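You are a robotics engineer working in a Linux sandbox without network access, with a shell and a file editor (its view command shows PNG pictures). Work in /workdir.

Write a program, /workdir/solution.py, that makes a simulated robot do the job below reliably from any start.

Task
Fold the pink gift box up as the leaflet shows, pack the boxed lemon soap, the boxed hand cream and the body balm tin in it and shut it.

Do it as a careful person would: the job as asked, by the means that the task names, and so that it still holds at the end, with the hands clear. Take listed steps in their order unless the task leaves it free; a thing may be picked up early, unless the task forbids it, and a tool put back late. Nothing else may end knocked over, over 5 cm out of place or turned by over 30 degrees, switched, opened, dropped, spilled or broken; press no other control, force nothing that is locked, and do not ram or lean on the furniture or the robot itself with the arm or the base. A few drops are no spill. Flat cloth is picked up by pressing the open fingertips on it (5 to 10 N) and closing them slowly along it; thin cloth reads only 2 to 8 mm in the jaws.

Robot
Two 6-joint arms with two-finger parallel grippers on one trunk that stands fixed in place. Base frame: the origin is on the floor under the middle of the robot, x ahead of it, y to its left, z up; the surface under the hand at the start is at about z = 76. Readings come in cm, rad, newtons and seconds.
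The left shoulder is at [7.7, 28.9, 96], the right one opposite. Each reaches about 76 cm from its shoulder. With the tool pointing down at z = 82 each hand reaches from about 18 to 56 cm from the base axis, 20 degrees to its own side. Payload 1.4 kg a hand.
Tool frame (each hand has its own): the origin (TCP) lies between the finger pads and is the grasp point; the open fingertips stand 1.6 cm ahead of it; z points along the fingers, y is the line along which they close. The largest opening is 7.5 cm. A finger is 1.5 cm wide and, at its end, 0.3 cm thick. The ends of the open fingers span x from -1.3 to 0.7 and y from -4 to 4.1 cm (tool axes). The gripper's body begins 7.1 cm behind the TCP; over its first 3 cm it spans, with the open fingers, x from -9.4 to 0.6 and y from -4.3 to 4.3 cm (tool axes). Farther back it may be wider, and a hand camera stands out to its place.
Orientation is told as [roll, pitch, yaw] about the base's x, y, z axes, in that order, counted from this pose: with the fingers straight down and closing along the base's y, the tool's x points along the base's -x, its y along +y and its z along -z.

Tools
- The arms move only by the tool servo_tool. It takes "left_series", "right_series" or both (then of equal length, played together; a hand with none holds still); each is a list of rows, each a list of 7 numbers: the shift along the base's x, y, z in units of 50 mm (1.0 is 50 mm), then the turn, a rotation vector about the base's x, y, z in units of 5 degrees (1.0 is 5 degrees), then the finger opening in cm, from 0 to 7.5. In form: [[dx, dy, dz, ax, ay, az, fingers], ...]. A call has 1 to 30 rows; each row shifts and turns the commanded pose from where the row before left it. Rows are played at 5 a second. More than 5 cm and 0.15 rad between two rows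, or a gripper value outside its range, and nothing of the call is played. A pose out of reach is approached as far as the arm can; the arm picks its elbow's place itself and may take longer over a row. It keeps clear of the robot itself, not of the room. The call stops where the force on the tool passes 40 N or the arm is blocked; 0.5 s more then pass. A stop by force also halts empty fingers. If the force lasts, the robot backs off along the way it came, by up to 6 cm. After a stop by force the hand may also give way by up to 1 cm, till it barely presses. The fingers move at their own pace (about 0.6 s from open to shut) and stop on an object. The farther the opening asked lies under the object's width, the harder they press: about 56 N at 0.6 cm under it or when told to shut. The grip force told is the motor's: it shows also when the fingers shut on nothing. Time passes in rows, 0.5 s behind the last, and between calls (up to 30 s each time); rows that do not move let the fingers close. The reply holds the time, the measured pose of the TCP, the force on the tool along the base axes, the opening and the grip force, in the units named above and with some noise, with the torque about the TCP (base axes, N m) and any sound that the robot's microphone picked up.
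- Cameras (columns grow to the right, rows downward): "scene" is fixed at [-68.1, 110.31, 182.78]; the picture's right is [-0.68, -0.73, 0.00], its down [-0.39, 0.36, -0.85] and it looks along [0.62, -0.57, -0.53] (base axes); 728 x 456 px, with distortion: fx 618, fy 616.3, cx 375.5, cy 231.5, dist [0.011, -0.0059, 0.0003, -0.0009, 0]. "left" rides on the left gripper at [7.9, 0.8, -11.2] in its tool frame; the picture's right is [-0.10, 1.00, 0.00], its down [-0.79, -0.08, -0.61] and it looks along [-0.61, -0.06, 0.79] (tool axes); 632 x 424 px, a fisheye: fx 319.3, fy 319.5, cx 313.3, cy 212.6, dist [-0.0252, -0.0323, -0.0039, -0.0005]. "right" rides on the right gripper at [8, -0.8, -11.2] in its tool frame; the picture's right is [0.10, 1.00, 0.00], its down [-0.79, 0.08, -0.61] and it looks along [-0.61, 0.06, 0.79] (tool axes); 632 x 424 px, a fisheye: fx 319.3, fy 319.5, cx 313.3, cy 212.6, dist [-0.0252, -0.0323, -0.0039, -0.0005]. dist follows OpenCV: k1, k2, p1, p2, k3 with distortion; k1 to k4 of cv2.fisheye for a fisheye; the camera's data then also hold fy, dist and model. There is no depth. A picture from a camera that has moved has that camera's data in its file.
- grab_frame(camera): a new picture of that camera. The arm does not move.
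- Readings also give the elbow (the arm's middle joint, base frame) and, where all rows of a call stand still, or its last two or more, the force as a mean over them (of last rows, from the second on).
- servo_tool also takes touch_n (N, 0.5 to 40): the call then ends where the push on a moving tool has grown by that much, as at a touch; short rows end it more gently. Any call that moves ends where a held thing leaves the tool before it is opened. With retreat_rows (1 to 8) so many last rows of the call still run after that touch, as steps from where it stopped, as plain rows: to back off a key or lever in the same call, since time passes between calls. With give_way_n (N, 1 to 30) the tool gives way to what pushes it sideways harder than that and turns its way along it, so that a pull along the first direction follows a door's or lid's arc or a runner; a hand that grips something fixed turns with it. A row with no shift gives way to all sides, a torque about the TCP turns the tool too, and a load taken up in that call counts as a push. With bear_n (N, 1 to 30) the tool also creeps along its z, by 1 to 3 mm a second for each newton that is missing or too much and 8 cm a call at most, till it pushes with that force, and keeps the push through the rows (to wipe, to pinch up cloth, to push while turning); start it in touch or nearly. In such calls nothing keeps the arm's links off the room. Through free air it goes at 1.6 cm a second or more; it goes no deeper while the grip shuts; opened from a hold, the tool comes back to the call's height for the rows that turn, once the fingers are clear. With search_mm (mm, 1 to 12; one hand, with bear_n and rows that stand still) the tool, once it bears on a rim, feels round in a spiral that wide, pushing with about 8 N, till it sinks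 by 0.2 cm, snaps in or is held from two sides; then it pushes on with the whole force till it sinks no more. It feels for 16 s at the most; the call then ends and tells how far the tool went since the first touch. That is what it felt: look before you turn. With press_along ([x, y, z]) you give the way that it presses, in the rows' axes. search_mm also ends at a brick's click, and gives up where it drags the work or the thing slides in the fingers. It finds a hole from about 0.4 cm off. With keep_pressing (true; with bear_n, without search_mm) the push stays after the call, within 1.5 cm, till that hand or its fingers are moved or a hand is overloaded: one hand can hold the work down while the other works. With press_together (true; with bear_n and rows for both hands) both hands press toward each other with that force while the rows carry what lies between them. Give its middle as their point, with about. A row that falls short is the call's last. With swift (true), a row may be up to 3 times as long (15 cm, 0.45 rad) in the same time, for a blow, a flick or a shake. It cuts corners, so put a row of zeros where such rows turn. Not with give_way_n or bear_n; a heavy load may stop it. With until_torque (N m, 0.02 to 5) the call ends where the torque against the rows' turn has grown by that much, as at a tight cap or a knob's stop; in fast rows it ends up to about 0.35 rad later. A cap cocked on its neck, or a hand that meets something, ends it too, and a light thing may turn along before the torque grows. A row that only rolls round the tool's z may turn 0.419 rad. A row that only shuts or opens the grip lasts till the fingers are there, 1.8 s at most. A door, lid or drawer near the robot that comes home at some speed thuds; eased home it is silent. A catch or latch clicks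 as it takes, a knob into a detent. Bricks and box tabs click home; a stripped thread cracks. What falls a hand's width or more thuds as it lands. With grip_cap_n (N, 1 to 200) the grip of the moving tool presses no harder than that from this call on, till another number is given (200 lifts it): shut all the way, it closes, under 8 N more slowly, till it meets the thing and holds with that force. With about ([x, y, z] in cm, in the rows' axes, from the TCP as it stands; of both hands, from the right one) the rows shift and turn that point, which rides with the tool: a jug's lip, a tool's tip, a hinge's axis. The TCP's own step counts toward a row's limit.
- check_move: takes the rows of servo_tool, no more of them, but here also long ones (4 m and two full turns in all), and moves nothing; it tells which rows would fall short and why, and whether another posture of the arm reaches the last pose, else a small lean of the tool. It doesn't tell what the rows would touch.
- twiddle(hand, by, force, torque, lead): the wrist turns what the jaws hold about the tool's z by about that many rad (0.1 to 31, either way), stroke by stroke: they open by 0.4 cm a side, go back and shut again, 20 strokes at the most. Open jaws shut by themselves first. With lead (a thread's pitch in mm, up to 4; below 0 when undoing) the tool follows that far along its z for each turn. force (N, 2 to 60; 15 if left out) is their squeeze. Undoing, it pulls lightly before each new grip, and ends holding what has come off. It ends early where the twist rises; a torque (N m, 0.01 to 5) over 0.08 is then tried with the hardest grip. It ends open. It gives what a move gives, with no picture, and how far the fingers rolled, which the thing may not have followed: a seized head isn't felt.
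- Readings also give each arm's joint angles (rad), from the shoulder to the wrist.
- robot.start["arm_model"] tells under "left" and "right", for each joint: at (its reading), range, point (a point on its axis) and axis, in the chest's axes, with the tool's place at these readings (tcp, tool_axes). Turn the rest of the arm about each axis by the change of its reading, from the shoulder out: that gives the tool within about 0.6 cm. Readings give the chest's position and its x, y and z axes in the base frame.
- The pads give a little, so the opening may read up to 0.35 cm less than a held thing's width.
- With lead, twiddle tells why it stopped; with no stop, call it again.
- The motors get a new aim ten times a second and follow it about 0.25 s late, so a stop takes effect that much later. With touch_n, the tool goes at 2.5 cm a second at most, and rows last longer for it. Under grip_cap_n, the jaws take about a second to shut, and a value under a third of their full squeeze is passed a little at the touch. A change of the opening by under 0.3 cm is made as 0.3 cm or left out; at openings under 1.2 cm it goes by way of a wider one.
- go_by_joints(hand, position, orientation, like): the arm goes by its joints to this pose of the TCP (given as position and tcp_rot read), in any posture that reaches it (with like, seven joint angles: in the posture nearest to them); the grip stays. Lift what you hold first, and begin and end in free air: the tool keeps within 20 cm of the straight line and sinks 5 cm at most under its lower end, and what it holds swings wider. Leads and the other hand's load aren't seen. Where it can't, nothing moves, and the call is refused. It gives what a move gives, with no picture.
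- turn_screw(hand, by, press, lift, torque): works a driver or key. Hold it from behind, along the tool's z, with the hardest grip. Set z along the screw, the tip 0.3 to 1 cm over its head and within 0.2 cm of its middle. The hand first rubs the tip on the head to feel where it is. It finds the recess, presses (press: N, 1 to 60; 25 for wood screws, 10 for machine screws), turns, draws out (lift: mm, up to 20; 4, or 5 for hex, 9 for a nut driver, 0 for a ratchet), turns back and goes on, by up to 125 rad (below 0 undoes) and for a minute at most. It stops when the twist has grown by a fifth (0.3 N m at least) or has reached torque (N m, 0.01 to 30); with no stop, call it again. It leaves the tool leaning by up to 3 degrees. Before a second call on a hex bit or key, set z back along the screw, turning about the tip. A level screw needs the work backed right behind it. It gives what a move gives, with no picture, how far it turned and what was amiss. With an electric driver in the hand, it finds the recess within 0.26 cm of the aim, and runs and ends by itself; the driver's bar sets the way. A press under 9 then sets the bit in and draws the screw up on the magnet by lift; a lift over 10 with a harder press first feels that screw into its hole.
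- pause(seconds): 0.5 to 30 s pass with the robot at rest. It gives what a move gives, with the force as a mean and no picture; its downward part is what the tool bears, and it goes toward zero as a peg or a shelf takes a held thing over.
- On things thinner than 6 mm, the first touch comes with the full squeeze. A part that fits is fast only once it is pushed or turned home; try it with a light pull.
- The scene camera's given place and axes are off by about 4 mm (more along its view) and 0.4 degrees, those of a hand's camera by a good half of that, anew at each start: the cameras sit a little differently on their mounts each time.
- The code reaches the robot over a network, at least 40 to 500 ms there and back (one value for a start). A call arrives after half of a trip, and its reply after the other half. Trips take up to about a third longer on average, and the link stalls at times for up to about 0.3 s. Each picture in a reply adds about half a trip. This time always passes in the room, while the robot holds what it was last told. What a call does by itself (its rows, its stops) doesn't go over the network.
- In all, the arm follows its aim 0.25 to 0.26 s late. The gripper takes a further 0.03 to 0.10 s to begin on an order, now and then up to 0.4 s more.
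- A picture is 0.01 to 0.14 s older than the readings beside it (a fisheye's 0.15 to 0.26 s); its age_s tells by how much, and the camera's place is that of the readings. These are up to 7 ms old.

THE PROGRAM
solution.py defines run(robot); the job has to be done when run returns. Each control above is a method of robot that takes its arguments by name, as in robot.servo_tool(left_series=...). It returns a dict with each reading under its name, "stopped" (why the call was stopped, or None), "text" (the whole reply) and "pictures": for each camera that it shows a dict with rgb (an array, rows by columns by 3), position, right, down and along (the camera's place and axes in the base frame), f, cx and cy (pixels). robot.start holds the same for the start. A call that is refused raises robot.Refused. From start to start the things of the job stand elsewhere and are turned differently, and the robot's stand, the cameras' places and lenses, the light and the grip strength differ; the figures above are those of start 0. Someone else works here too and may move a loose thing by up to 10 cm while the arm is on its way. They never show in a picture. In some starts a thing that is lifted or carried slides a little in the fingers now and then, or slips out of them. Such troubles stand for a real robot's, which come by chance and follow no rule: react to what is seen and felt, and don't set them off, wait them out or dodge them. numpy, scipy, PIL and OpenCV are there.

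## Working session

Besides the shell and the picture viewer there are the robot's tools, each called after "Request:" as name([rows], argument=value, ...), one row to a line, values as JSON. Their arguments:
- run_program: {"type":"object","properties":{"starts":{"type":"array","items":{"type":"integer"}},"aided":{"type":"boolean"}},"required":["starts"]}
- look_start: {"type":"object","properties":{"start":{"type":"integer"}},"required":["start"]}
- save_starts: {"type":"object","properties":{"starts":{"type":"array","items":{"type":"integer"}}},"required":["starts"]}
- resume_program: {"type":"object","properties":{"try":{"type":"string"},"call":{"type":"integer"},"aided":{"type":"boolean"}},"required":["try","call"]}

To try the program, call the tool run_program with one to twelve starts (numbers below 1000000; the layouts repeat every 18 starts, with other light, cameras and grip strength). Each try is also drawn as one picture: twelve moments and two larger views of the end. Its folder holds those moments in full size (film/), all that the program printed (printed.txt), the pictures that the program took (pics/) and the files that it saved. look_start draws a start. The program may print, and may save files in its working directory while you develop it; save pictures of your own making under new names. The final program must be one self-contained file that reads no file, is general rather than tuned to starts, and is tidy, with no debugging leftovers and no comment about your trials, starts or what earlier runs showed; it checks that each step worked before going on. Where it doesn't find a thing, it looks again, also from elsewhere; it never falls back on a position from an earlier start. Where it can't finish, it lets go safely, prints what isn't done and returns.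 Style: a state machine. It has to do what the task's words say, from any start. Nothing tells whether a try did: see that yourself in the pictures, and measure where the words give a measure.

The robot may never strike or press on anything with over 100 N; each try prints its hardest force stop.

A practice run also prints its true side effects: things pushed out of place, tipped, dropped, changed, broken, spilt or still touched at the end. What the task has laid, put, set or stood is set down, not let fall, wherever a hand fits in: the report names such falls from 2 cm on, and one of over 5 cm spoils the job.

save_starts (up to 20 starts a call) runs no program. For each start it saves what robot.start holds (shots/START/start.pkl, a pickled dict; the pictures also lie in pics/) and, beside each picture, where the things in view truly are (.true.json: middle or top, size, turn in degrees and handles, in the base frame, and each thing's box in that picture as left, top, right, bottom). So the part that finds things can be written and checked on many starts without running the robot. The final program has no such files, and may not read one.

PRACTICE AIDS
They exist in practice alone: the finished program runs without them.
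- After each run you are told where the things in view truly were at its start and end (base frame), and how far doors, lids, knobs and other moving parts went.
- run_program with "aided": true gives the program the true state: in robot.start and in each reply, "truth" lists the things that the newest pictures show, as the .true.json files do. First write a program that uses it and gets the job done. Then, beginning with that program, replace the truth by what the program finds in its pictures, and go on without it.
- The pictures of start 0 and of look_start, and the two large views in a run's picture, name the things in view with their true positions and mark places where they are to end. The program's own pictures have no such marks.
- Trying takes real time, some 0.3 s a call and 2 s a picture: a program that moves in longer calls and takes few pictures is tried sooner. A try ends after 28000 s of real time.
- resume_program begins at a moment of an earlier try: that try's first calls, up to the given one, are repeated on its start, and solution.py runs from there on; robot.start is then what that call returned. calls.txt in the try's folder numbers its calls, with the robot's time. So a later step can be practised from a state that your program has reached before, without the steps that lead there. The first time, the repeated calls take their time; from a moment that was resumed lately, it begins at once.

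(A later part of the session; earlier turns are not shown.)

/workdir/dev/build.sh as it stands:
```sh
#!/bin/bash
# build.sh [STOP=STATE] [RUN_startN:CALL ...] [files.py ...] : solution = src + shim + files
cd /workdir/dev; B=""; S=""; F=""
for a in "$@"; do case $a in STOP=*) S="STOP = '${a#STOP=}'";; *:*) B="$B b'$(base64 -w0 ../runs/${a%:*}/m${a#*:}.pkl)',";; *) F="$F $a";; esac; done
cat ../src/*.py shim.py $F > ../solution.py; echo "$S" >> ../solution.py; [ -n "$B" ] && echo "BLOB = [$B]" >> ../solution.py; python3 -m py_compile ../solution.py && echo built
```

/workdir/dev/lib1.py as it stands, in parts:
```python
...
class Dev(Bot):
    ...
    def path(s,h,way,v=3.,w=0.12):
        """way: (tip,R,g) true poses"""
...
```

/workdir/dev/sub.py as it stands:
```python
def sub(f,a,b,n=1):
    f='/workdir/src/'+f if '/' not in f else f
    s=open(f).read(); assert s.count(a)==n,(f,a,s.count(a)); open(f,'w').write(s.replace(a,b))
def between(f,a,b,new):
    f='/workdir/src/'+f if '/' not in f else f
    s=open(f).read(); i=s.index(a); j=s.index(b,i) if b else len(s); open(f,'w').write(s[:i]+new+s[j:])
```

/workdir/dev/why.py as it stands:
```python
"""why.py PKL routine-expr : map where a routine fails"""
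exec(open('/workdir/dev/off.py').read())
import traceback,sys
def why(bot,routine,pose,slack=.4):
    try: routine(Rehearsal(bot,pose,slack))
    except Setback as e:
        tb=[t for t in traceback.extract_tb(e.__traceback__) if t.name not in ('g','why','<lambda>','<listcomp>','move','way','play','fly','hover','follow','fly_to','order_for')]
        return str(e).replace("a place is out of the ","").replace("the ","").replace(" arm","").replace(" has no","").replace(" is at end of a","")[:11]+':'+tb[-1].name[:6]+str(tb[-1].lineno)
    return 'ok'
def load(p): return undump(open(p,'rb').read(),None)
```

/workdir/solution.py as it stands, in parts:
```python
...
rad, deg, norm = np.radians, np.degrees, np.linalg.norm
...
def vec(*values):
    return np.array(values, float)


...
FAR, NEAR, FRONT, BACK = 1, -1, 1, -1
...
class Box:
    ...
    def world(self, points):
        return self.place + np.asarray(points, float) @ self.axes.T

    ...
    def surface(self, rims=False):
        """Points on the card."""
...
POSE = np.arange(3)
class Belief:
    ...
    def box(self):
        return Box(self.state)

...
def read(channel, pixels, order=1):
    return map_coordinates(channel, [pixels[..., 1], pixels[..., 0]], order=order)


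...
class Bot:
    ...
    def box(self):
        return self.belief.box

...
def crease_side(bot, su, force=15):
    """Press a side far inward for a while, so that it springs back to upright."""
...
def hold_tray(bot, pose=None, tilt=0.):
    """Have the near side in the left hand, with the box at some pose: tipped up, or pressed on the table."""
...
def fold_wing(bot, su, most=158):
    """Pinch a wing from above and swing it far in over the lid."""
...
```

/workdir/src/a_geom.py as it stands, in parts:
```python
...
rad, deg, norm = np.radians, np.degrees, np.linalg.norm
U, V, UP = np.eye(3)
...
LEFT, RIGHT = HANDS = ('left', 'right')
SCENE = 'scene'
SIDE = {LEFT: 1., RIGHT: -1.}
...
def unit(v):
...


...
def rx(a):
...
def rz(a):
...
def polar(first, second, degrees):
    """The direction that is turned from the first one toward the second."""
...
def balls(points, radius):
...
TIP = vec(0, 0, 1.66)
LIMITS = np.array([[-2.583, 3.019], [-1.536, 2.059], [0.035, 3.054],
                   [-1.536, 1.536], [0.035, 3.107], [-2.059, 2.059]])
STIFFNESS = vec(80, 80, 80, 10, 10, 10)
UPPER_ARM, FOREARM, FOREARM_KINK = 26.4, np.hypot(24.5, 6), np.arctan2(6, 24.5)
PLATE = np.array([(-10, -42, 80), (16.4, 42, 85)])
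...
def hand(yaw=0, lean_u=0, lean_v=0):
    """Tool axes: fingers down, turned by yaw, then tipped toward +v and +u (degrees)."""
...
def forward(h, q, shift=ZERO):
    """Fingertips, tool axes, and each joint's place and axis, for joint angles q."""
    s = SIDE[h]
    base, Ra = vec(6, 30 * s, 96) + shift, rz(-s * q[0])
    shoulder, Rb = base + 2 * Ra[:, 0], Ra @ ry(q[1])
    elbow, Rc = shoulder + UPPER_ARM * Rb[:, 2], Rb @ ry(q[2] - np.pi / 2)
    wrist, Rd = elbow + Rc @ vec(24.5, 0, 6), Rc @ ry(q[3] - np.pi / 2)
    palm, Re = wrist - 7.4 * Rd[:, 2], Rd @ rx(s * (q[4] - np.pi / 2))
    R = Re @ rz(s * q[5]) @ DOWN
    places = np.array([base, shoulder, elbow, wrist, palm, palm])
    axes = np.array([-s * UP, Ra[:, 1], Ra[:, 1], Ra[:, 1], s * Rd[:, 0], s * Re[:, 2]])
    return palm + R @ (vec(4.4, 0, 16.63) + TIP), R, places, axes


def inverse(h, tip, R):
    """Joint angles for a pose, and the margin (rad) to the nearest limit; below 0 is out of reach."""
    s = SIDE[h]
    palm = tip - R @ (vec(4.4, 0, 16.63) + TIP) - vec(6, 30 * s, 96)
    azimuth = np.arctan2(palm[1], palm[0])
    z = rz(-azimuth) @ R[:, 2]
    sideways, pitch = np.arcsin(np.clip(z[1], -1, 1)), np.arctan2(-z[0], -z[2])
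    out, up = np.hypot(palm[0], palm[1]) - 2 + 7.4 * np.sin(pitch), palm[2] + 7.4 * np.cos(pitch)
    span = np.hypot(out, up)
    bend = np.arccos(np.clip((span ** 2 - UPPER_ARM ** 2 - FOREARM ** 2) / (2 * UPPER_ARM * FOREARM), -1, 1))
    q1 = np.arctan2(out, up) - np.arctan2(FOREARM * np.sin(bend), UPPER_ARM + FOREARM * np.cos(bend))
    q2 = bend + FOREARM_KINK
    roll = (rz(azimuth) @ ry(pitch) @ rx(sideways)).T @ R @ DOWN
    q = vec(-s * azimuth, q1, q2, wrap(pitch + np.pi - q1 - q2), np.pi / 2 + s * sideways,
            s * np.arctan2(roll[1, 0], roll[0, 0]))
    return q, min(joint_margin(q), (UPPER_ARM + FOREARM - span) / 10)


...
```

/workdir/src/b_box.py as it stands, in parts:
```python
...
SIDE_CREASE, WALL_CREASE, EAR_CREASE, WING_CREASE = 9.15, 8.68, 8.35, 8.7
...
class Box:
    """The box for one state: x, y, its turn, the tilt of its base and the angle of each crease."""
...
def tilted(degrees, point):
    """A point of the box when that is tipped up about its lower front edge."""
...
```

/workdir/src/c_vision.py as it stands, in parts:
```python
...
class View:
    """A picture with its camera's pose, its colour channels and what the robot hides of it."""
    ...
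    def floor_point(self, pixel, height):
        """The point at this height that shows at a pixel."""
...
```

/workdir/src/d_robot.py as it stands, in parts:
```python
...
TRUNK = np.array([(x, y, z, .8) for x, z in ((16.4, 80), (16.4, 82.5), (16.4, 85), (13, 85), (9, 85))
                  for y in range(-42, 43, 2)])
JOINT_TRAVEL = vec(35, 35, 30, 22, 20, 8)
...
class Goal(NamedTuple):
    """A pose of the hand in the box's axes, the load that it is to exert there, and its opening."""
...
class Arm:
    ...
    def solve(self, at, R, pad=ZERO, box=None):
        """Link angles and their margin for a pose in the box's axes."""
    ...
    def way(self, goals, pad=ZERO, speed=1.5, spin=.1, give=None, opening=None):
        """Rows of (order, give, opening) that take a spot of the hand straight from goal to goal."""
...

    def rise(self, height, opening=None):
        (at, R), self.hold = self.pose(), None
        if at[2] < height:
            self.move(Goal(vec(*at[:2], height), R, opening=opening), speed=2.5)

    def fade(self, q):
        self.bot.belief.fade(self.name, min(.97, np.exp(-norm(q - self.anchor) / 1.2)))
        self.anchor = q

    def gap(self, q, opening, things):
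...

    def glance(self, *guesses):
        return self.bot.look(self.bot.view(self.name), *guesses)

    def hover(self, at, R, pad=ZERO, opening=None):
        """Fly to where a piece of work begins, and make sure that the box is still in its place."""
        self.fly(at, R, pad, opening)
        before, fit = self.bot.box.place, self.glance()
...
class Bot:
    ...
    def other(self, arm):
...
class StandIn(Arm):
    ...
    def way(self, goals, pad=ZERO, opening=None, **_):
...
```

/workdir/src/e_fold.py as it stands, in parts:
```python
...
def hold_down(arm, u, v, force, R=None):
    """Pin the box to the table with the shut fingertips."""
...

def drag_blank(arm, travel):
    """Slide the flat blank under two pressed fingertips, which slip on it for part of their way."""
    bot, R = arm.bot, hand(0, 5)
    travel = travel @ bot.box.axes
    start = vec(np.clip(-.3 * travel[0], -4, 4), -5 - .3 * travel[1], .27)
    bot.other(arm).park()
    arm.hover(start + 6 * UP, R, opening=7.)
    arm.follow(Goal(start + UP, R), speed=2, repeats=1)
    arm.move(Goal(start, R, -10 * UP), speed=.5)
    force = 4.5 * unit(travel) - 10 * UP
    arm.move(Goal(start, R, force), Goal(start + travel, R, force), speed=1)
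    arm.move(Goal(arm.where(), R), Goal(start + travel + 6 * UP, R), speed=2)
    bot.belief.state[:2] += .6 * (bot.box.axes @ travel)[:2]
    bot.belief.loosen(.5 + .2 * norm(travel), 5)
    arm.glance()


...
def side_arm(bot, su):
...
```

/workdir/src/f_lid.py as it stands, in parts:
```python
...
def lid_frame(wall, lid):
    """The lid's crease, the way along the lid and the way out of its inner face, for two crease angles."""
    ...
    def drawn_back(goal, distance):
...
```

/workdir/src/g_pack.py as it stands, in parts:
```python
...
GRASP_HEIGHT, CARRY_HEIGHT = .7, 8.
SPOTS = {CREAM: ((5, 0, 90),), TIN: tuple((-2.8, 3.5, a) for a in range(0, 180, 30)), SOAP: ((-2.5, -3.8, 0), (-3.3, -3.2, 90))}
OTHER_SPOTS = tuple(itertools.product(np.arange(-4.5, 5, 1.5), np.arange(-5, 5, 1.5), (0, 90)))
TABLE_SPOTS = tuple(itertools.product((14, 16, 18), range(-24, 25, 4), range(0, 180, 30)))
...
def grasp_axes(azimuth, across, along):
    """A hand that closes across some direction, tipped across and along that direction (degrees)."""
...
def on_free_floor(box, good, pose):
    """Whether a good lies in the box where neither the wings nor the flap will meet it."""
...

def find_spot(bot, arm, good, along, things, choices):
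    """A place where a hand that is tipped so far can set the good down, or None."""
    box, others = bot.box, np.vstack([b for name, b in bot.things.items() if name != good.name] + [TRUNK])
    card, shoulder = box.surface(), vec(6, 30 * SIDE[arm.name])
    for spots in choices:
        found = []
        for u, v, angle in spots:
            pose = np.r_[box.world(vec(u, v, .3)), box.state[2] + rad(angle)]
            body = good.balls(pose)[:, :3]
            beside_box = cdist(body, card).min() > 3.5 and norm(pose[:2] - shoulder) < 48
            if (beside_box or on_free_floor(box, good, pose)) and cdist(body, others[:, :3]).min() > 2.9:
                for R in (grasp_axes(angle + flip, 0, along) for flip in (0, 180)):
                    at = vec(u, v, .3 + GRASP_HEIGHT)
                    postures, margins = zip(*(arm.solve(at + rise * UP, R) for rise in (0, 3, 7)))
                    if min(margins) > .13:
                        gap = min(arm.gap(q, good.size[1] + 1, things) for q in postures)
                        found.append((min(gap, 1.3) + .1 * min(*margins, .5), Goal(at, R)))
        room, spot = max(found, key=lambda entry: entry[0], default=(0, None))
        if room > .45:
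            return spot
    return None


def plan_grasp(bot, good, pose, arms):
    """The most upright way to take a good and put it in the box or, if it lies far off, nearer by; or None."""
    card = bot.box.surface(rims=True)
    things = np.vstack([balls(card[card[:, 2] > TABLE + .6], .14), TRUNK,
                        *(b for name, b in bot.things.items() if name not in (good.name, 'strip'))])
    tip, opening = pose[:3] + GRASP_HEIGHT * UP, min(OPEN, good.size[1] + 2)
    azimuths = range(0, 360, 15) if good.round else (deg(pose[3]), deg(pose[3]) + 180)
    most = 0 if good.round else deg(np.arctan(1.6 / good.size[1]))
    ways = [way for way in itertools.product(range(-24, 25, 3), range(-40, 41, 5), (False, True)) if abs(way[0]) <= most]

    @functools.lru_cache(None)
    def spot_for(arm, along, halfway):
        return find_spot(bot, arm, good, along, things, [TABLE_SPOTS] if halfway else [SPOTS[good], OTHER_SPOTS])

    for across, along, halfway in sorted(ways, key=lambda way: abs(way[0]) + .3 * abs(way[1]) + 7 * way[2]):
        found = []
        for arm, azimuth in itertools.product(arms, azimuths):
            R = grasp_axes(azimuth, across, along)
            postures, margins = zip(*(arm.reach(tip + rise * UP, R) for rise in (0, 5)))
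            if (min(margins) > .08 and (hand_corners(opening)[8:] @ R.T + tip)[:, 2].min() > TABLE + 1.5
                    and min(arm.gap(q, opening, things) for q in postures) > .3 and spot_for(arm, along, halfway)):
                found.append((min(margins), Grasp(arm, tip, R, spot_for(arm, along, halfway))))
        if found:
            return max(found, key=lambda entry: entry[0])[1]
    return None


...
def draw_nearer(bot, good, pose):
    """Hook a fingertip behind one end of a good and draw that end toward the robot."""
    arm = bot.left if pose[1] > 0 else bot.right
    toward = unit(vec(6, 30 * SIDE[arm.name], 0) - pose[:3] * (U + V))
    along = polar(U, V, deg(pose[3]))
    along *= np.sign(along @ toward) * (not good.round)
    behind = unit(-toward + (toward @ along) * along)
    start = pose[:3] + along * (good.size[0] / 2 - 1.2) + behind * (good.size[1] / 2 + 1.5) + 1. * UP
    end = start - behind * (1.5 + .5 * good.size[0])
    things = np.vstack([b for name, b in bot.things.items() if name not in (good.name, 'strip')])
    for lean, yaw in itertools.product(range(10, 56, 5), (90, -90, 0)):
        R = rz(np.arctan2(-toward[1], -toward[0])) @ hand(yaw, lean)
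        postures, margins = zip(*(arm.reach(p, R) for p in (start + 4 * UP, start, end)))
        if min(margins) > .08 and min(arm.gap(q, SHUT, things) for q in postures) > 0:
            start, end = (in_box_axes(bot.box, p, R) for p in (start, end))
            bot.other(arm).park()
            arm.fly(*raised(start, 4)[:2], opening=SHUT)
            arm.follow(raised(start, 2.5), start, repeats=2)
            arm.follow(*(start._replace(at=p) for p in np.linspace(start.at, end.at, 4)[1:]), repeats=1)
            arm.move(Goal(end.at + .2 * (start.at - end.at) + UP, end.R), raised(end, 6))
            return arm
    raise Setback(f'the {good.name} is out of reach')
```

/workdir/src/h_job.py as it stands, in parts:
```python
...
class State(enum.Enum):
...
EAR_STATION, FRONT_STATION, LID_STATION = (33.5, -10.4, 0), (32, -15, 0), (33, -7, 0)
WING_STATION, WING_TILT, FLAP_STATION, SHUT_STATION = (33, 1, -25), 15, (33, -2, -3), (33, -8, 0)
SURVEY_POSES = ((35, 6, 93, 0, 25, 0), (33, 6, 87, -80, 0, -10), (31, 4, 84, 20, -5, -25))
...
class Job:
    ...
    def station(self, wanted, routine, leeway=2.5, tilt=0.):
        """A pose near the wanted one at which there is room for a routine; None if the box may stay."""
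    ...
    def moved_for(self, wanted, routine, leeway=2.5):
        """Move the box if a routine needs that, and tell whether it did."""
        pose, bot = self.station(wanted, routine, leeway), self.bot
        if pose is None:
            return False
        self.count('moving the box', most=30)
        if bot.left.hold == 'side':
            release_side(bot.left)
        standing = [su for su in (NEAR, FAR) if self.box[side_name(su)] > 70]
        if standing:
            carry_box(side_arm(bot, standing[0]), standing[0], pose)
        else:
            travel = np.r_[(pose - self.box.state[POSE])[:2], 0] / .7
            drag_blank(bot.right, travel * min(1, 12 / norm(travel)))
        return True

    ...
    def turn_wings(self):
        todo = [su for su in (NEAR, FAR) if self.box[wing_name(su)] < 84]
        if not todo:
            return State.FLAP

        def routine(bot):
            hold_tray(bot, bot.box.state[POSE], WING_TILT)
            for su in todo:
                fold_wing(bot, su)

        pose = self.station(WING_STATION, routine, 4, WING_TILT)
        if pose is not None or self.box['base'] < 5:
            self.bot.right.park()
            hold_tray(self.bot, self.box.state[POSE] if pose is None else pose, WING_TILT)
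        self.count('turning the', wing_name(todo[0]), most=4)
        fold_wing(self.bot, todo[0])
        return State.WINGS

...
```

```bash
cd /workdir/dev; python3 mock2.py 4 >/dev/null; ls /tmp/mock/*.pkl | wc -l; cat > t16.py <<'E'
exec(open('why.py').read())
job=load('/tmp/mock/m16.pkl'); bot=job.bot; print(bot.belief.state[:3])
for yaw in (25,19,10,0,-15,-29):
  for su in (FAR,NEAR):
    print('yaw',yaw,'su',su)
    for y in (-14,-7,0):
        print('  y',y,[why(bot,lambda b:[s(b,su) for s in (loosen_side,lift_side,crease_side)],vec(x,y,rad(yaw))) for x in ((28,31,34,37) if su==FAR else (35,37,39,41))])
E
python3 t16.py; grep -n "" ../solution.py | sed -n '/def roll_up/,/def ear_arm/p' | grep -E "move|follow|hover|hold" | cut -c1-130
```

```text
266
[29.94 -6.03  0.32]
yaw 25 su 1
  y -14 ['left room:hold_d1144', 'left room:hold_d1144', "right's rea:lift_s1264", 'right room:roll_u1217']
  y -7 ['left room:hold_d1144', 'left room:hold_d1144', "right's rea:lift_s1264", 'right room:roll_u1218']
  y 0 ['left room:hold_d1144', 'left room:hold_d1144', "right's rea:roll_u1216", "right's rea:roll_u1216"]
yaw 25 su -1
  y -14 ["left's reac:roll_u1216", "left's reac:roll_u1216", "left's reac:roll_u1216", "left's reac:roll_u1216"]
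  y -7 ['left room:roll_u1217', 'left room:lift_s1265', 'left room:lift_s1265', 'right room:hold_d1144']
  y 0 ['left room:roll_u1217', 'left room:lift_s1265', 'left room:lift_s1265', 'right room:hold_d1144']
yaw 19 su 1
  y -14 ['left room:hold_d1144', 'ok', 'ok', 'right room:roll_u1217']
  y -7 ['left room:hold_d1144', 'ok', 'ok', 'right room:roll_u1217']
  y 0 ['left room:hold_d1144', "right's rea:crease1293", "right's rea:roll_u1216", "right's rea:roll_u1216"]
yaw 19 su -1
  y -14 ["left's reac:roll_u1216", "left's reac:roll_u1216", "left's reac:roll_u1216", "left's reac:roll_u1216"]
  y -7 ['left room:roll_u1217', 'left room:lift_s1265', 'left room:lift_s1265', 'ok']
  y 0 ['left room:roll_u1217', 'left room:lift_s1265', 'left room:crease1293', 'ok']
yaw 10 su 1
  y -14 ['ok', 'ok', 'ok', 'right room:roll_u1217']
  y -7 ['ok', 'ok', 'ok', 'right room:roll_u1217']
  y 0 ['ok', 'ok', "right's rea:roll_u1216", "right's rea:roll_u1216"]
yaw 10 su -1
  y -14 ['left room:roll_u1217', "left's reac:roll_u1224", "left's reac:roll_u1224", "left's reac:roll_u1216"]
  y -7 ['left room:roll_u1217', 'left room:crease1293', 'ok', 'ok']
  y 0 ['left room:roll_u1217', 'left room:crease1293', 'ok', 'ok']
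yaw 0 su 1
  y -14 ['ok', 'ok', 'ok', 'right room:roll_u1217']
  y -7 ['ok', 'ok', 'ok', 'right room:roll_u1217']
  y 0 ['ok', 'ok', 'ok', "right's rea:roll_u1216"]
yaw 0 su -1
  y -14 ['left room:roll_u1217', "left's reac:roll_u1224", "left's reac:roll_u1224", "left's reac:roll_u1224"]
  y -7 ['left room:roll_u1217', 'ok', 'ok', "left's reac:roll_u1227"]
  y 0 ['left room:roll_u1217', 'ok', 'ok', 'ok']
yaw -15 su 1
  y -14 ['ok', 'ok', 'ok', 'ok']
  y -7 ['ok', 'ok', 'ok', 'ok']
  y 0 ['ok', 'ok', 'ok', 'ok']
yaw -15 su -1
  y -14 ['left room:roll_u1217', "left's reac:roll_u1224", "left's reac:roll_u1224", "left's reac:roll_u1224"]
  y -7 ['left room:roll_u1217', 'ok', 'ok', "left's reac:roll_u1227"]
  y 0 ['left room:roll_u1217', 'ok', 'ok', 'ok']
yaw -29 su 1
  y -14 ['ok', 'ok', 'ok', 'ok']
  y -7 ['ok', 'ok', 'ok', 'ok']
  y 0 ['ok', 'ok', 'ok', 'ok']
yaw -29 su -1
  y -14 ['left room:roll_u1217', "left's reac:roll_u1224", "left's reac:roll_u1224", "left's reac:roll_u1224"]
  y -7 ['left room:roll_u1217', 'ok', "left's reac:roll_u1227", "left's reac:roll_u1227"]
  y 0 ['left room:roll_u1217', 'ok', 'ok', 'ok']
1216:    arm.hover(spot + 6 * UP, R, heel(OPEN), OPEN)
1217:    arm.follow(Goal(spot + 1.2 * UP, R), pad=heel(OPEN), speed=2)
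1218:    arm.move(Goal(spot + .27 * UP, R, -6 * UP, -.15 * axis), pad=heel(OPEN), speed=.4)
1220:    arm.move(Goal(spot, R, -press * UP, -.35 * axis), pad=heel(OPEN))
1224:        arm.move(Goal(vec(*arm.where(pad)[:2], spot[2]), rolled(angle), -press * UP, .3 * axis), pad=pad, spin=.03)
1227:    arm.move(Goal(spot + .3 * UP, R), Goal(spot + 6 * UP, R), pad=heel(OPEN), opening=OPEN, speed=2, cap=FULL_GRIP)
1235:def hold_for_side(bot, su):
1236:    holder = bot.other(side_arm(bot, su))
1237:    hold_down(holder, -2.5 * su, 4 * SIDE[holder.name], 18)
1263:    hold_for_side(bot, su)
1264:    arm.hover(beside(6, 7).at, R, pad, OPEN)
1265:    arm.follow(beside(6, .8), pad=pad, speed=2)
1268:        arm.move(Goal(crease + SIDE_HEIGHT * along - 1.3 * UP, R, 4 * polar(out, UP, angle + 90) - 4 * along), pad=pad, speed
1269:    arm.follow(beside(1, 3.5), beside(0, 3.5), beside(-.8, 3.5), pad=pad)
1270:    arm.move(beside(2, 3.5), beside(5, 5), beside(5, 9), pad=pad)
1289:    hold_for_side(bot, su)
1292:    arm.hover(outside + 8 * UP, above, opening=SHUT)
1293:    arm.move(Goal(outside + 3 * UP, R))
1294:    arm.follow(*(Goal(behind(a), R) for a in np.linspace(start, 132, 4)), repeats=0)
1295:    arm.move(Goal(behind(143), R, vec(-5.5 * su, -2 * s, -force)), speed=.5)
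1297:    arm.move(*(Goal(behind(a), R) for a in np.linspace(138, 75, 5)))
1298:    arm.move(Goal(behind(75) + 6 * UP, above))
```

```bash
cd /workdir/dev; cat > t16.py <<'E'
exec(open('why.py').read())
job=load('/tmp/mock/m55.pkl') if os.path.exists('/tmp/mock/m55.pkl') else None
print(sorted(glob.glob('/tmp/mock/m*.pkl'),key=os.path.getmtime)[-5:])
job=load(sorted(glob.glob('/tmp/mock/m*.pkl'),key=os.path.getmtime)[-1]); bot=job.bot; print(bot.belief.state[:3], bot.box['far side'])
for y in (-14,-7,0):
    print('  y',y,[why(bot,lambda b:crease_side(b,FAR),vec(x,y,rad(19))) for x in (28,30,32,34)])
E
python3 t16.py; grep -n "" ../solution.py | sed -n '1138,1146p'
```

```text
['/tmp/mock/m0.pkl', '/tmp/mock/m16.pkl', '/tmp/mock/m28.pkl', '/tmp/mock/m40.pkl', '/tmp/mock/m55.pkl']
[29.94 -6.03  0.32] 48.00000000000001
  y -14 ['left room:rise887', 'left room:rise887', 'left room:rise887', 'left room:rise887']
  y -7 ['left room:rise887', 'left room:rise887', 'left room:rise887', 'left room:rise887']
  y 0 ['left room:rise887', 'left room:rise887', 'left room:rise887', 'left room:rise887']
1138:    """Pin the box to the table with the shut fingertips."""
1139:    if arm.hold != (u, v):
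1140:        R = hand(-90 * SIDE[arm.name], 0, -35 * SIDE[arm.name]) if R is None else R
1141:        arm.bot.other(arm).park()
1142:        arm.rise(9.5 if arm.hold else 0)
1143:        arm.hover(vec(u, v, 10), R, opening=SHUT)
1144:        arm.move(Goal(vec(u, v, 1.2), R), Goal(vec(u, v, .3), R, -force * UP), speed=2.5)
1145:        arm.hold = u, v
1146:
```

```bash
cd /workdir/dev; python3 - <<'E'
from sub import *
sub('d_robot.py','''    def glance(self, *guesses):
        return None

    def park(self):
        pass
''','''    def rise(self, height, opening=None):
        self.hold = None

    def glance(self, *guesses):
        return None

    def park(self):
        pass
''')
between('e_fold.py','def drag_blank','    bot.other(arm).park()','''def drag_blank(bot, travel):
    """Slide the flat blank under two pressed fingertips, which slip on it for part of their way."""
    R, travel = hand(0, 5), travel @ bot.box.axes
    start = vec(np.clip(-.3 * travel[0], -4, 4), -5 - .3 * travel[1], .27)
    arm = bot.left if bot.box.world(start + travel / 2)[1] > 0 else bot.right
''')
sub('h_job.py','drag_blank(bot.right, ','drag_blank(bot, ')
sub('e_fold.py','''    holder = bot.other(side_arm(bot, su))
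    hold_down(holder, -2.5 * su, 4 * SIDE[holder.name], 18)
''','''    if su == FAR:
        off_plate = np.clip(bot.box.state[2] - rad(8), 0, rad(14))
        hold_down(bot.left, -2.5, 4, 18, rz(-off_plate) @ hand(-90, 0, -35))
    else:
        hold_down(bot.right, 2.5, -4, 18)
''')
between('g_pack.py','    ways = [way for way','        found = []\n        for arm, azimuth','''    far_off = min(norm(pose[:2] - SHOULDER[h]) for h in HANDS) > 51
    choices = [(SPOTS[good], 0), (OTHER_SPOTS, 50)] + [(TABLE_SPOTS, 7)] * int(far_off)
    ways = [way for way in itertools.product(range(-24, 25, 3), range(-40, 41, 5), choices) if abs(way[0]) <= most]
    spot_for = functools.lru_cache(None)(lambda arm, along, spots: find_spot(bot, arm, good, along, things, spots))
    for across, along, (spots, _) in sorted(ways, key=lambda way: abs(way[0]) + .3 * abs(way[1]) + way[2][1]):
''')
sub('g_pack.py','spot_for(arm, along, halfway)','spot_for(arm, along, spots)',2)
between('g_pack.py','def find_spot','def plan_grasp','''def find_spot(bot, arm, good, along, things, spots):
    """The roomiest of these spots at which a hand that is tipped so far can set the good down, or None."""
    box, others = bot.box, np.vstack([b for name, b in bot.things.items() if name != good.name] + [TRUNK])
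    card, found = box.surface(), []
    for u, v, angle in spots:
        pose = np.r_[box.world(vec(u, v, .3)), box.state[2] + rad(angle)]
        body, at = good.balls(pose)[:, :3], vec(u, v, .3 + GRASP_HEIGHT)
        handy = norm(pose[:2] - SHOULDER[arm.name]) < 48 and cdist(body, card).min() > 3.5
        if (handy or on_free_floor(box, good, pose)) and cdist(body, others[:, :3]).min() > 2.9:
            for R in (grasp_axes(angle + flip, 0, along) for flip in (0, 180)):
                postures, margins = zip(*(arm.solve(at + rise * UP, R) for rise in (0, 3, 7)))
                if min(margins) > .13:
                    gap = min(arm.gap(q, good.size[1] + 1, things) for q in postures)
                    found.append((min(gap, 1.3) + .1 * min(*margins, .5), Goal(at, R)))
    room, spot = max(found, key=lambda entry: entry[0], default=(0, None))
    return spot if room > .45 else None


''')
sub('g_pack.py',"toward = unit(vec(6, 30 * SIDE[arm.name], 0) - pose[:3] * (U + V))","toward = unit(np.r_[SHOULDER[arm.name] - pose[:2], 0])")
sub('a_geom.py',"UPPER_ARM, FOREARM, FOREARM_KINK =","SHOULDER = {LEFT: vec(6, 30), RIGHT: vec(6, -30)}\nUPPER_ARM, FOREARM, FOREARM_KINK =")
sub('a_geom.py',"base, Ra = vec(6, 30 * s, 96) + shift","base, Ra = vec(*SHOULDER[h], 96) + shift")
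sub('a_geom.py',"+ TIP) - vec(6, 30 * s, 96)","+ TIP) - vec(*SHOULDER[h], 96)")
E
./build.sh STOP=WINGS; python3 mock2.py 1; cat > t16.py <<'E'
exec(open('why.py').read())
job=load(sorted(glob.glob('/tmp/mock/m*.pkl'),key=os.path.getmtime)[-1]); bot=job.bot; print(bot.belief.state[:3])
for su in (NEAR,FAR):
  for yaw in (-35,-25,-15,-5):
    print(su,yaw)
    for y in (-7,1,7):
        print('  y',y,[why(bot,lambda b:(hold_tray(b,b.box.state[POSE],15),fold_wing(b,su)),vec(x,y,rad(yaw))) for x in (27,29,31,33,35)])
E
python3 t16.py; grep -n "" ../solution.py | sed -n '/def take_side/,/def release_side/p;/def fold_wing/,/def fold_flap/p' | grep -E "move|follow|hover|hold" | cut -c1-130
```

```text
built
1 ok END WINGS calls 324 sim 596 real 17
[32. -7.  0.]
-1 -35
  y -7 ['left room:take_s1173', "right's rea:fold_w1541", "right's rea:fold_w1541", "right's rea:fold_w1541", "right's rea:fold_w1541"]
  y 1 ['left room:take_s1173', 'left room:shift_1181', 'left room:shift_1181', 'left room:take_s1173', 'left room:take_s1172']
  y 7 ['left room:take_s1173', 'left room:take_s1173', 'left room:take_s1173', 'left room:take_s1172', 'left room:take_s1172']
-1 -25
  y -7 ['left room:take_s1173', "right's rea:fold_w1541", "right's rea:fold_w1541", "right's rea:fold_w1541", "right's rea:fold_w1541"]
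  y 1 ['left room:take_s1173', "right's rea:fold_w1541", 'left room:shift_1181', 'left room:shift_1181', 'left room:take_s1173']
  y 7 ['left room:take_s1173', 'ok', 'left room:shift_1181', 'left room:take_s1173', 'left room:take_s1173']
-1 -15
  y -7 ['left room:take_s1172', 'left room:take_s1173', "right's rea:fold_w1541", "right's rea:fold_w1541", "right's rea:fold_w1541"]
  y 1 ['left room:take_s1172', 'left room:take_s1173', "right's rea:fold_w1541", 'ok', 'left room:shift_1181']
  y 7 ['left room:take_s1172', 'left room:take_s1173', 'ok', 'ok', 'left room:shift_1181']
-1 -5
  y -7 ['left room:take_s1172', 'left room:take_s1173', "right's rea:fold_w1541", "right's rea:fold_w1541", "right's rea:fold_w1541"]
  y 1 ['left room:take_s1172', 'left room:take_s1173', "right's rea:fold_w1541", "right's rea:fold_w1541", "right's rea:fold_w1541"]
  y 7 ['left room:take_s1172', 'left room:take_s1173', "right's rea:fold_w1541", "right's rea:fold_w1541", "right's rea:fold_w1541"]
1 -35
  y -7 ['left room:take_s1173', "right's rea:fold_w1541", "right's rea:fold_w1541", "right's rea:fold_w1541", "right's rea:fold_w1541"]
  y 1 ['left room:take_s1173', 'left room:shift_1181', 'left room:shift_1181', 'left room:take_s1173', 'left room:take_s1172']
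  y 7 ['left room:take_s1173', 'left room:take_s1173', 'left room:take_s1173', 'left room:take_s1172', 'left room:take_s1172']
1 -25
  y -7 ['left room:take_s1173', "right's rea:fold_w1541", "right's rea:fold_w1541", "right's rea:fold_w1541", "right's rea:fold_w1541"]
  y 1 ['left room:take_s1173', 'ok', 'left room:shift_1181', 'left room:shift_1181', 'left room:take_s1173']
  y 7 ['left room:take_s1173', 'ok', 'left room:shift_1181', 'left room:take_s1173', 'left room:take_s1173']
1 -15
  y -7 ['left room:take_s1172', 'left room:take_s1173', "right's rea:fold_w1541", "right's rea:fold_w1541", "right's rea:fold_w1541"]
  y 1 ['left room:take_s1172', 'left room:take_s1173', "right's rea:fold_w1541", "right's rea:fold_w1541", 'left room:shift_1181']
  y 7 ['left room:take_s1172', 'left room:take_s1173', 'ok', 'ok', 'left room:shift_1181']
1 -5
  y -7 ['left room:take_s1172', 'left room:take_s1173', "right's rea:fold_w1541", "right's rea:fold_w1541", "right's rea:fold_w1541"]
  y 1 ['left room:take_s1172', 'left room:take_s1173', "right's rea:fold_w1541", "right's rea:fold_w1541", "right's rea:fold_w1541"]
  y 7 ['left room:take_s1172', 'left room:take_s1173', "right's rea:fold_w1541", "right's rea:fold_w1541", "right's rea:fold_w1541"]
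1171:    arm.rise(9.5 if arm.hold else 0)
1172:    arm.hover(grasp.at + 6 * UP, grasp.R, opening=4.5)
1173:    arm.follow(grasp, speed=2, tolerance=.3, repeats=2)
1175:    arm.hold = 'side'
1181:    arm.move(goal)
1184:    arm.move(goal)
1185:    arm.follow(goal, speed=1.5, repeats=1)
1541:    arm.hover(*drawn_back(grasp(bot.box[name]), 8)[:2], opening=OPEN)
1543:    arm.move(drawn_back(grasp(start), 3), speed=2)
1544:    arm.follow(grasp(start), speed=1, tolerance=.3, repeats=2)
1547:    arm.move(*(grasp(a, np.interp(a, (start, start + 60), (wall, raised)), .18) for a in np.linspace(start, most, 12)[1:]))
1549:    arm.move(*map(grasp, np.linspace(most, 95, 6)[1:]))
1551:    arm.move(drawn_back(grasp(95), 10), speed=2.5)
```

```bash
cd /workdir/dev; cp $(ls -t /tmp/mock/m*.pkl | head -1) /tmp/wings1.pkl; cat > t16.py <<'E'
exec(open('why.py').read())
job=load('/tmp/wings1.pkl'); bot=job.bot
for lean,tilt in ((-27,15),(-12,15),(-12,25),(-5,32)):
  TRAY_GRASP=Goal(vec(-SIDE_CREASE, 4, 2.8), hand(-90, 0, lean)); print('lean',lean,'tilt',tilt)
  for y in (-7,-3,1,5):
    print('  y%3d'%y,' | '.join(''.join({'o':'o','r':'r','l':'l'}[why(bot,lambda b:(hold_tray(b,b.box.state[POSE],tilt),fold_wing(b,NEAR),fold_wing(b,FAR)),vec(x,y,rad(yaw)),.9)[0]] for x in (27,29,31,33,35,37)) for yaw in (-30,-20,-10,0)))
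E
python3 t16.py
```

```text
lean -27 tilt 15
  y -7 lrrrrr | llrrrr | llrrrr | lllrrr
  y -3 lrlllo | llrrll | llrrrr | lllrrr
  y  1 llllll | llrlll | llrrrl | lllrrr
  y  5 llllll | llolll | llrrll | lllrrr
lean -12 tilt 15
  y -7 llrrrr | llrrrr | lllrrr | lllrrr
  y -3 llrrro | llrrrr | lllrrr | lllrrr
  y  1 llolll | llrrll | lllrrr | lllrrr
  y  5 llllll | llooll | lllrrr | lllrrr
lean -12 tilt 25
  y -7 llrrrr | llrrrr | lllrrr | lllrrr
  y -3 llrlll | llrrrl | lllrrr | lllrrr
  y  1 llllll | llrlll | lllrrl | lllrrr
  y  5 llllll | llrlll | lllrrl | lllrrr
lean -5 tilt 32
  y -7 lllrrr | lllrrr | lllrrr | lllrrr
  y -3 llllll | lllrll | lllrrr | lllrrr
  y  1 llllll | llllll | lllrrl | lllrrr
  y  5 llllll | llllll | lllrrl | lllrrr
```

```bash
cd /workdir/dev; cat > t16.py <<'E'
exec(open('why.py').read())
job=load('/tmp/wings1.pkl'); bot=job.bot
def grasp(box,su,angle,lean=5,back=0,dist=13.2):
    crease, along, inward = lid_frame(box['back wall'], box['lid'])
    out, tip = polar(su * U, inward, angle), rx(-rad(box['base']))
    z, x = -polar(along, out, lean), -polar(out, along, -lean); R=tip @ np.array([x, np.cross(z, x), z]).T
    return tilted(box['base'], crease + WING_CREASE * su * U + dist * along + 3.7 * out)-back*R[:,2],R
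for pose,tilt in (((33,1,-25),15),((33,-4,-10),15),((33,-4,-10),35)):
  box=Box(np.r_[pose[:2],rad(pose[2]),rad(tilt),bot.box.state[4:]])
  for su in (NEAR,FAR):
    for a,back in ((0,8),(0,0),(90,0),(158,0)):
        q,m=bot.right.solve(*grasp(box,su,a,back=back),box=box); print(pose,tilt,su,a,back,q,'%.2f'%m)
print(LIMITS.T)
E
python3 t16.py
```

```text
(33, 1, -25) 15 -1 0 8 [ 2.14 -0.79  2.27  1.36  2.16 -0.63] 0.17
(33, 1, -25) 15 -1 0 0 [ 1.76 -0.79  2.55  0.88  2.01 -1.03] 0.51
(33, 1, -25) 15 -1 90 0 [ 0.99 -0.53  2.23  0.88  1.49 -0.13] 0.65
(33, 1, -25) 15 -1 158 0 [ 0.39 -0.52  2.35  0.88  1.11  0.52] 0.65
(33, 1, -25) 15 1 0 8 [-0.27  0.13  1.64  1.36  0.92  0.14] 0.18
(33, 1, -25) 15 1 0 0 [-0.12  0.14  1.89  0.98  0.93  0.33] 0.55
(33, 1, -25) 15 1 90 0 [ 0.28 -0.13  1.95  0.94  1.16 -0.77] 0.60
(33, 1, -25) 15 1 158 0 [ 0.42 -0.57  2.39  0.78  1.25 -1.79] 0.27
(33, -4, -10) 15 -1 0 8 [-1.14 -0.73  2.28  2.1   1.14  2.1 ] -0.56
(33, -4, -10) 15 -1 0 0 [-0.03 -1.1   2.56  1.47  0.95 -2.89] -0.84
(33, -4, -10) 15 -1 90 0 [ 0.38 -0.54  2.21  1.16  1.1  -0.94] 0.38
(33, -4, -10) 15 -1 158 0 [-0.02 -0.17  2.1   1.2   0.95 -0.25] 0.34
(33, -4, -10) 15 1 0 8 [-0.28  0.66  0.9   1.76  0.94 -0.19] -0.23
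(33, -4, -10) 15 1 0 0 [-0.16  0.56  1.32  1.36  0.93 -0.05] 0.17
(33, -4, -10) 15 1 90 0 [ 0.09  0.13  1.67  1.18  1.03 -1.26] 0.35
(33, -4, -10) 15 1 158 0 [-0.02 -0.25  2.17  1.02  0.98 -2.51] -0.45
(33, -4, -10) 35 -1 0 8 [ 1.15 -0.46  1.6   1.69  1.59 -1.8 ] -0.15
(33, -4, -10) 35 -1 0 0 [ 1.15 -0.52  1.98  1.37  1.58 -1.81] 0.16
(33, -4, -10) 35 -1 90 0 [ 0.88 -0.    1.48  1.48  1.47 -0.51] 0.05
(33, -4, -10) 35 -1 158 0 [0.5  0.06 1.49 1.49 1.31 0.29] 0.04
(33, -4, -10) 35 1 0 8 [0.11 0.8  0.24 2.1  1.26 0.27] -0.57
(33, -4, -10) 35 1 0 0 [0.17 0.91 0.24 1.98 1.26 0.33] -0.44
(33, -4, -10) 35 1 90 0 [ 0.48  0.55  0.76  1.71  1.41 -0.91] -0.17
(33, -4, -10) 35 1 158 0 [ 0.51  0.    1.55  1.36  1.42 -2.04] 0.02
[[-2.58 -1.54  0.04 -1.54  0.04 -2.06]
 [ 3.02  2.06  3.05  1.54  3.11  2.06]]
```

```bash
cd /workdir/dev; python3 - <<'E'
from sub import *
sub('f_lid.py',"drawn_back(grasp(bot.box[name]), 8)[:2]","drawn_back(grasp(bot.box[name]), 5.5)[:2]")
sub('f_lid.py',"drawn_back(grasp(95), 10)","drawn_back(grasp(95), 6)")
E
cat > t16.py <<'E'
exec(open('why.py').read())
job=load('/tmp/wings1.pkl'); bot=job.bot
for lean,tilt in ((-27,0),(-20,8),(-20,15))if sys.argv[1]=='a' else ((-15,0),(-27,8),(-27,15)):
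  TRAY_GRASP=Goal(vec(-SIDE_CREASE, 4, 2.8), hand(-90, 0, lean)); print('lean',lean,'tilt',tilt)
  for y in (-7,-3,1,5):
    print('  y%3d'%y,' | '.join(''.join({'o':'o','r':'r','l':'l'}[why(bot,lambda b:(hold_tray(b,b.box.state[POSE],tilt),fold_wing(b,NEAR),fold_wing(b,FAR)),vec(x,y,rad(yaw)),.9)[0]] for x in (27,29,31,33,35,37)) for yaw in (-45,-35,-25,-15,-5)))
E
python3 t16.py a > /tmp/m1 & python3 t16.py b; wait; cat /tmp/m1
```

```text
lean -15 tilt 0
  y -7 lrrrrr | llrrrr | llrrrr | llrrrr | lllrrr
  y -3 lrrrrr | llrrrr | llrrrr | llrrrr | lllrrr
  y  1 lrrrll | llrrrl | llrrrr | llrrrr | lllrrr
  y  5 llllll | llllll | llrrll | llrrrl | lllrrr
lean -27 tilt 8
  y -7 rroooo | lrrrrr | lrrrrr | llrrrr | lllrrr
  y -3 rooooo | looloo | lrrrrl | llrrrr | lllrrr
  y  1 llllll | llllll | lollll | llrrll | lllrrr
  y  5 llllll | llllll | lollll | llooll | lllrrr
lean -27 tilt 15
  y -7 rrrooo | lrrrro | lrrrrr | llrrrr | lllrrr
  y -3 roooll | lolloo | lrrlll | llrrrl | lllrrr
  y  1 llllll | llllll | lollll | llorll | lllrrr
  y  5 llllll | llllll | lollll | llolll | lllrrl
lean -27 tilt 0
  y -7 rrrrrr | lrrrrr | lrrrrr | llrrrr | lllrrr
  y -3 rrrrrr | lrrrrr | lrrrrr | llrrrr | lllrrr
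  y  1 rlllll | lrllll | lrrrll | llrrrl | lllrrr
  y  5 llllll | llllll | lrrlll | llrrll | lllrrr
lean -20 tilt 8
  y -7 rroooo | lrrrrr | llrrrr | llrrrr | lllrrr
  y -3 rooooo | looooo | llrrrr | llrrrr | lllrrr
  y  1 olllll | lollll | llolll | llrrrl | lllrrr
  y  5 llllll | llllll | llolll | lloorl | lllrrr
lean -20 tilt 15
  y -7 rrrooo | lrrrro | llrrrr | llrrrr | lllrrr
  y -3 rooooo | looloo | llrrol | llrrrr | lllrrr
  y  1 llllll | llllll | llllll | llorll | lllrrr
  y  5 llllll | llllll | llllll | llooll | lllrrr
```

```bash
cd /workdir/dev; python3 - <<'E'
from sub import *
between('h_job.py','''        def routine(bot):
            hold_tray(bot, bot.box.state[POSE], WING_TILT)''','''        if pose is not None or self.box['base'] < 5:''','''        pose = self.station(WING_STATION, lambda bot: (hold_tray(bot, bot.box.state[POSE], WING_TILT), fold_wing(bot, todo[0])),
                            6, WING_TILT)
''')
sub('h_job.py',"            return State.FLAP\n\n        pose","            return State.FLAP\n        pose")
sub('h_job.py',"(33, 1, -25), 15,","(33, -1, -28), 12,")
E
python3 - <<'E'
exec(open('/workdir/dev/off.py').read())
pic=dict(json.load(open('/workdir/shots/0/pics/000_scene.json')),rgb=cv2.imread('/workdir/shots/0/pics/000_scene.png'))
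v=View(SCENE,pic,np.ones(3),np.zeros((0,4))); print(v.floor_point(vec(527,305),85),v.floor_point(vec(538,305),85),v.floor_point(vec(415,340),85))
E
./build.sh; time (python3 mock2.py 0 1 2 3 4 5 6 7 8 > /tmp/m1 & python3 mock2.py 9 10 11 12 13 14 15 16 17 > /tmp/m2; wait); cat /tmp/m1 /tmp/m2 | cut -c1-120; for n in 0 8 10 13 14 15; do echo "-- $n"; grep -E "grasp|nearer" /tmp/mock/out$n | head -8; done
```

```text
[-4.55 -0.03 85.  ] [-6.42 -2.06 85.  ] [ 5.47 29.87 85.  ]
built
0 ok END DONE calls 533 sim 970 real 37
1 ok END DONE calls 470 sim 865 real 29
2 ok END DONE calls 459 sim 869 real 18
3 ok END DONE calls 460 sim 854 real 17
4 ok END DONE calls 463 sim 870 real 16
5 ok END DONE calls 447 sim 842 real 17
6 ok END DONE calls 443 sim 842 real 18
7 ok END DONE calls 452 sim 861 real 19
8 ok END DONE calls 444 sim 843 real 20
9 ok END DONE calls 451 sim 847 real 22
10 ok END DONE calls 480 sim 908 real 21
11 ok END DONE calls 465 sim 866 real 21
12 ok END DONE calls 459 sim 866 real 89
13 ok END DONE calls 460 sim 852 real 19
14 ok END DONE calls 467 sim 873 real 21
15 ok END DONE calls 442 sim 833 real 17
16 ok END DONE calls 472 sim 892 real 30
17 ok END DONE calls 459 sim 860 real 15
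-- 0
> draw_nearer hand cream [68.4 -4.4 77.   1.6] @376 t716
  grasp right along,across [-38. -15.] [ 16. -20.   1.]
  grasp right along,across [0. 0.] [5. 0. 1.]
> draw_nearer body balm tin [68.7  8.  77.   1.6] @415 t777
> draw_nearer body balm tin [66.8  8.7 77.   2.2] @425 t798
  grasp left along,across [-40.   0.] [14. 12.  1.]
  grasp left along,across [0. 0.] [-2.8  3.5  1. ]
> draw_nearer lemon soap [ 68.1 -18.4  77.    1.6] @463 t849
-- 8
  grasp left along,across [  5. -21.] [5. 0. 1.]
  grasp right along,across [-25.   0.] [-2.8  3.5  1. ]
  grasp left along,across [  0. -18.] [-2.5 -3.8  1. ]
-- 10
  grasp left along,across [ 19. -15.] [16. 20.  1.]
  grasp left along,across [0. 0.] [5. 0. 1.]
  grasp right along,across [-30.   0.] [-2.8  3.5  1. ]
  grasp left along,across [  0. -12.] [-2.5 -3.8  1. ]
-- 13
  grasp right along,across [-25.  -6.] [5. 0. 1.]
  grasp right along,across [0. 0.] [-2.8  3.5  1. ]
  grasp left along,across [ 0. -3.] [-2.5 -3.8  1. ]
-- 14
  grasp right along,across [ 5. 21.] [5. 0. 1.]
  grasp right along,across [20.  0.] [-2.8  3.5  1. ]
  grasp left along,across [  0. -15.] [-2.5 -3.8  1. ]
-- 15
  grasp left along,across [-35.   6.] [5. 0. 1.]
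  grasp right along,across [-15.   0.] [-2.8  3.5  1. ]
  grasp left along,across [ 0. -6.] [-2.5 -3.8  1. ]
real	4m18.141s
user	7m47.418s
sys	0m1.183s
```

```bash
cd /workdir/dev; python3 - <<'E'
from sub import *
sub('d_robot.py',"                  for y in range(-42, 43, 2)])","                  for y in range(-42, 43, 2)] + [(-4.5, 0, z, 3) for z in range(86, 140, 3)])")
E
./build.sh
```

```text
built
```

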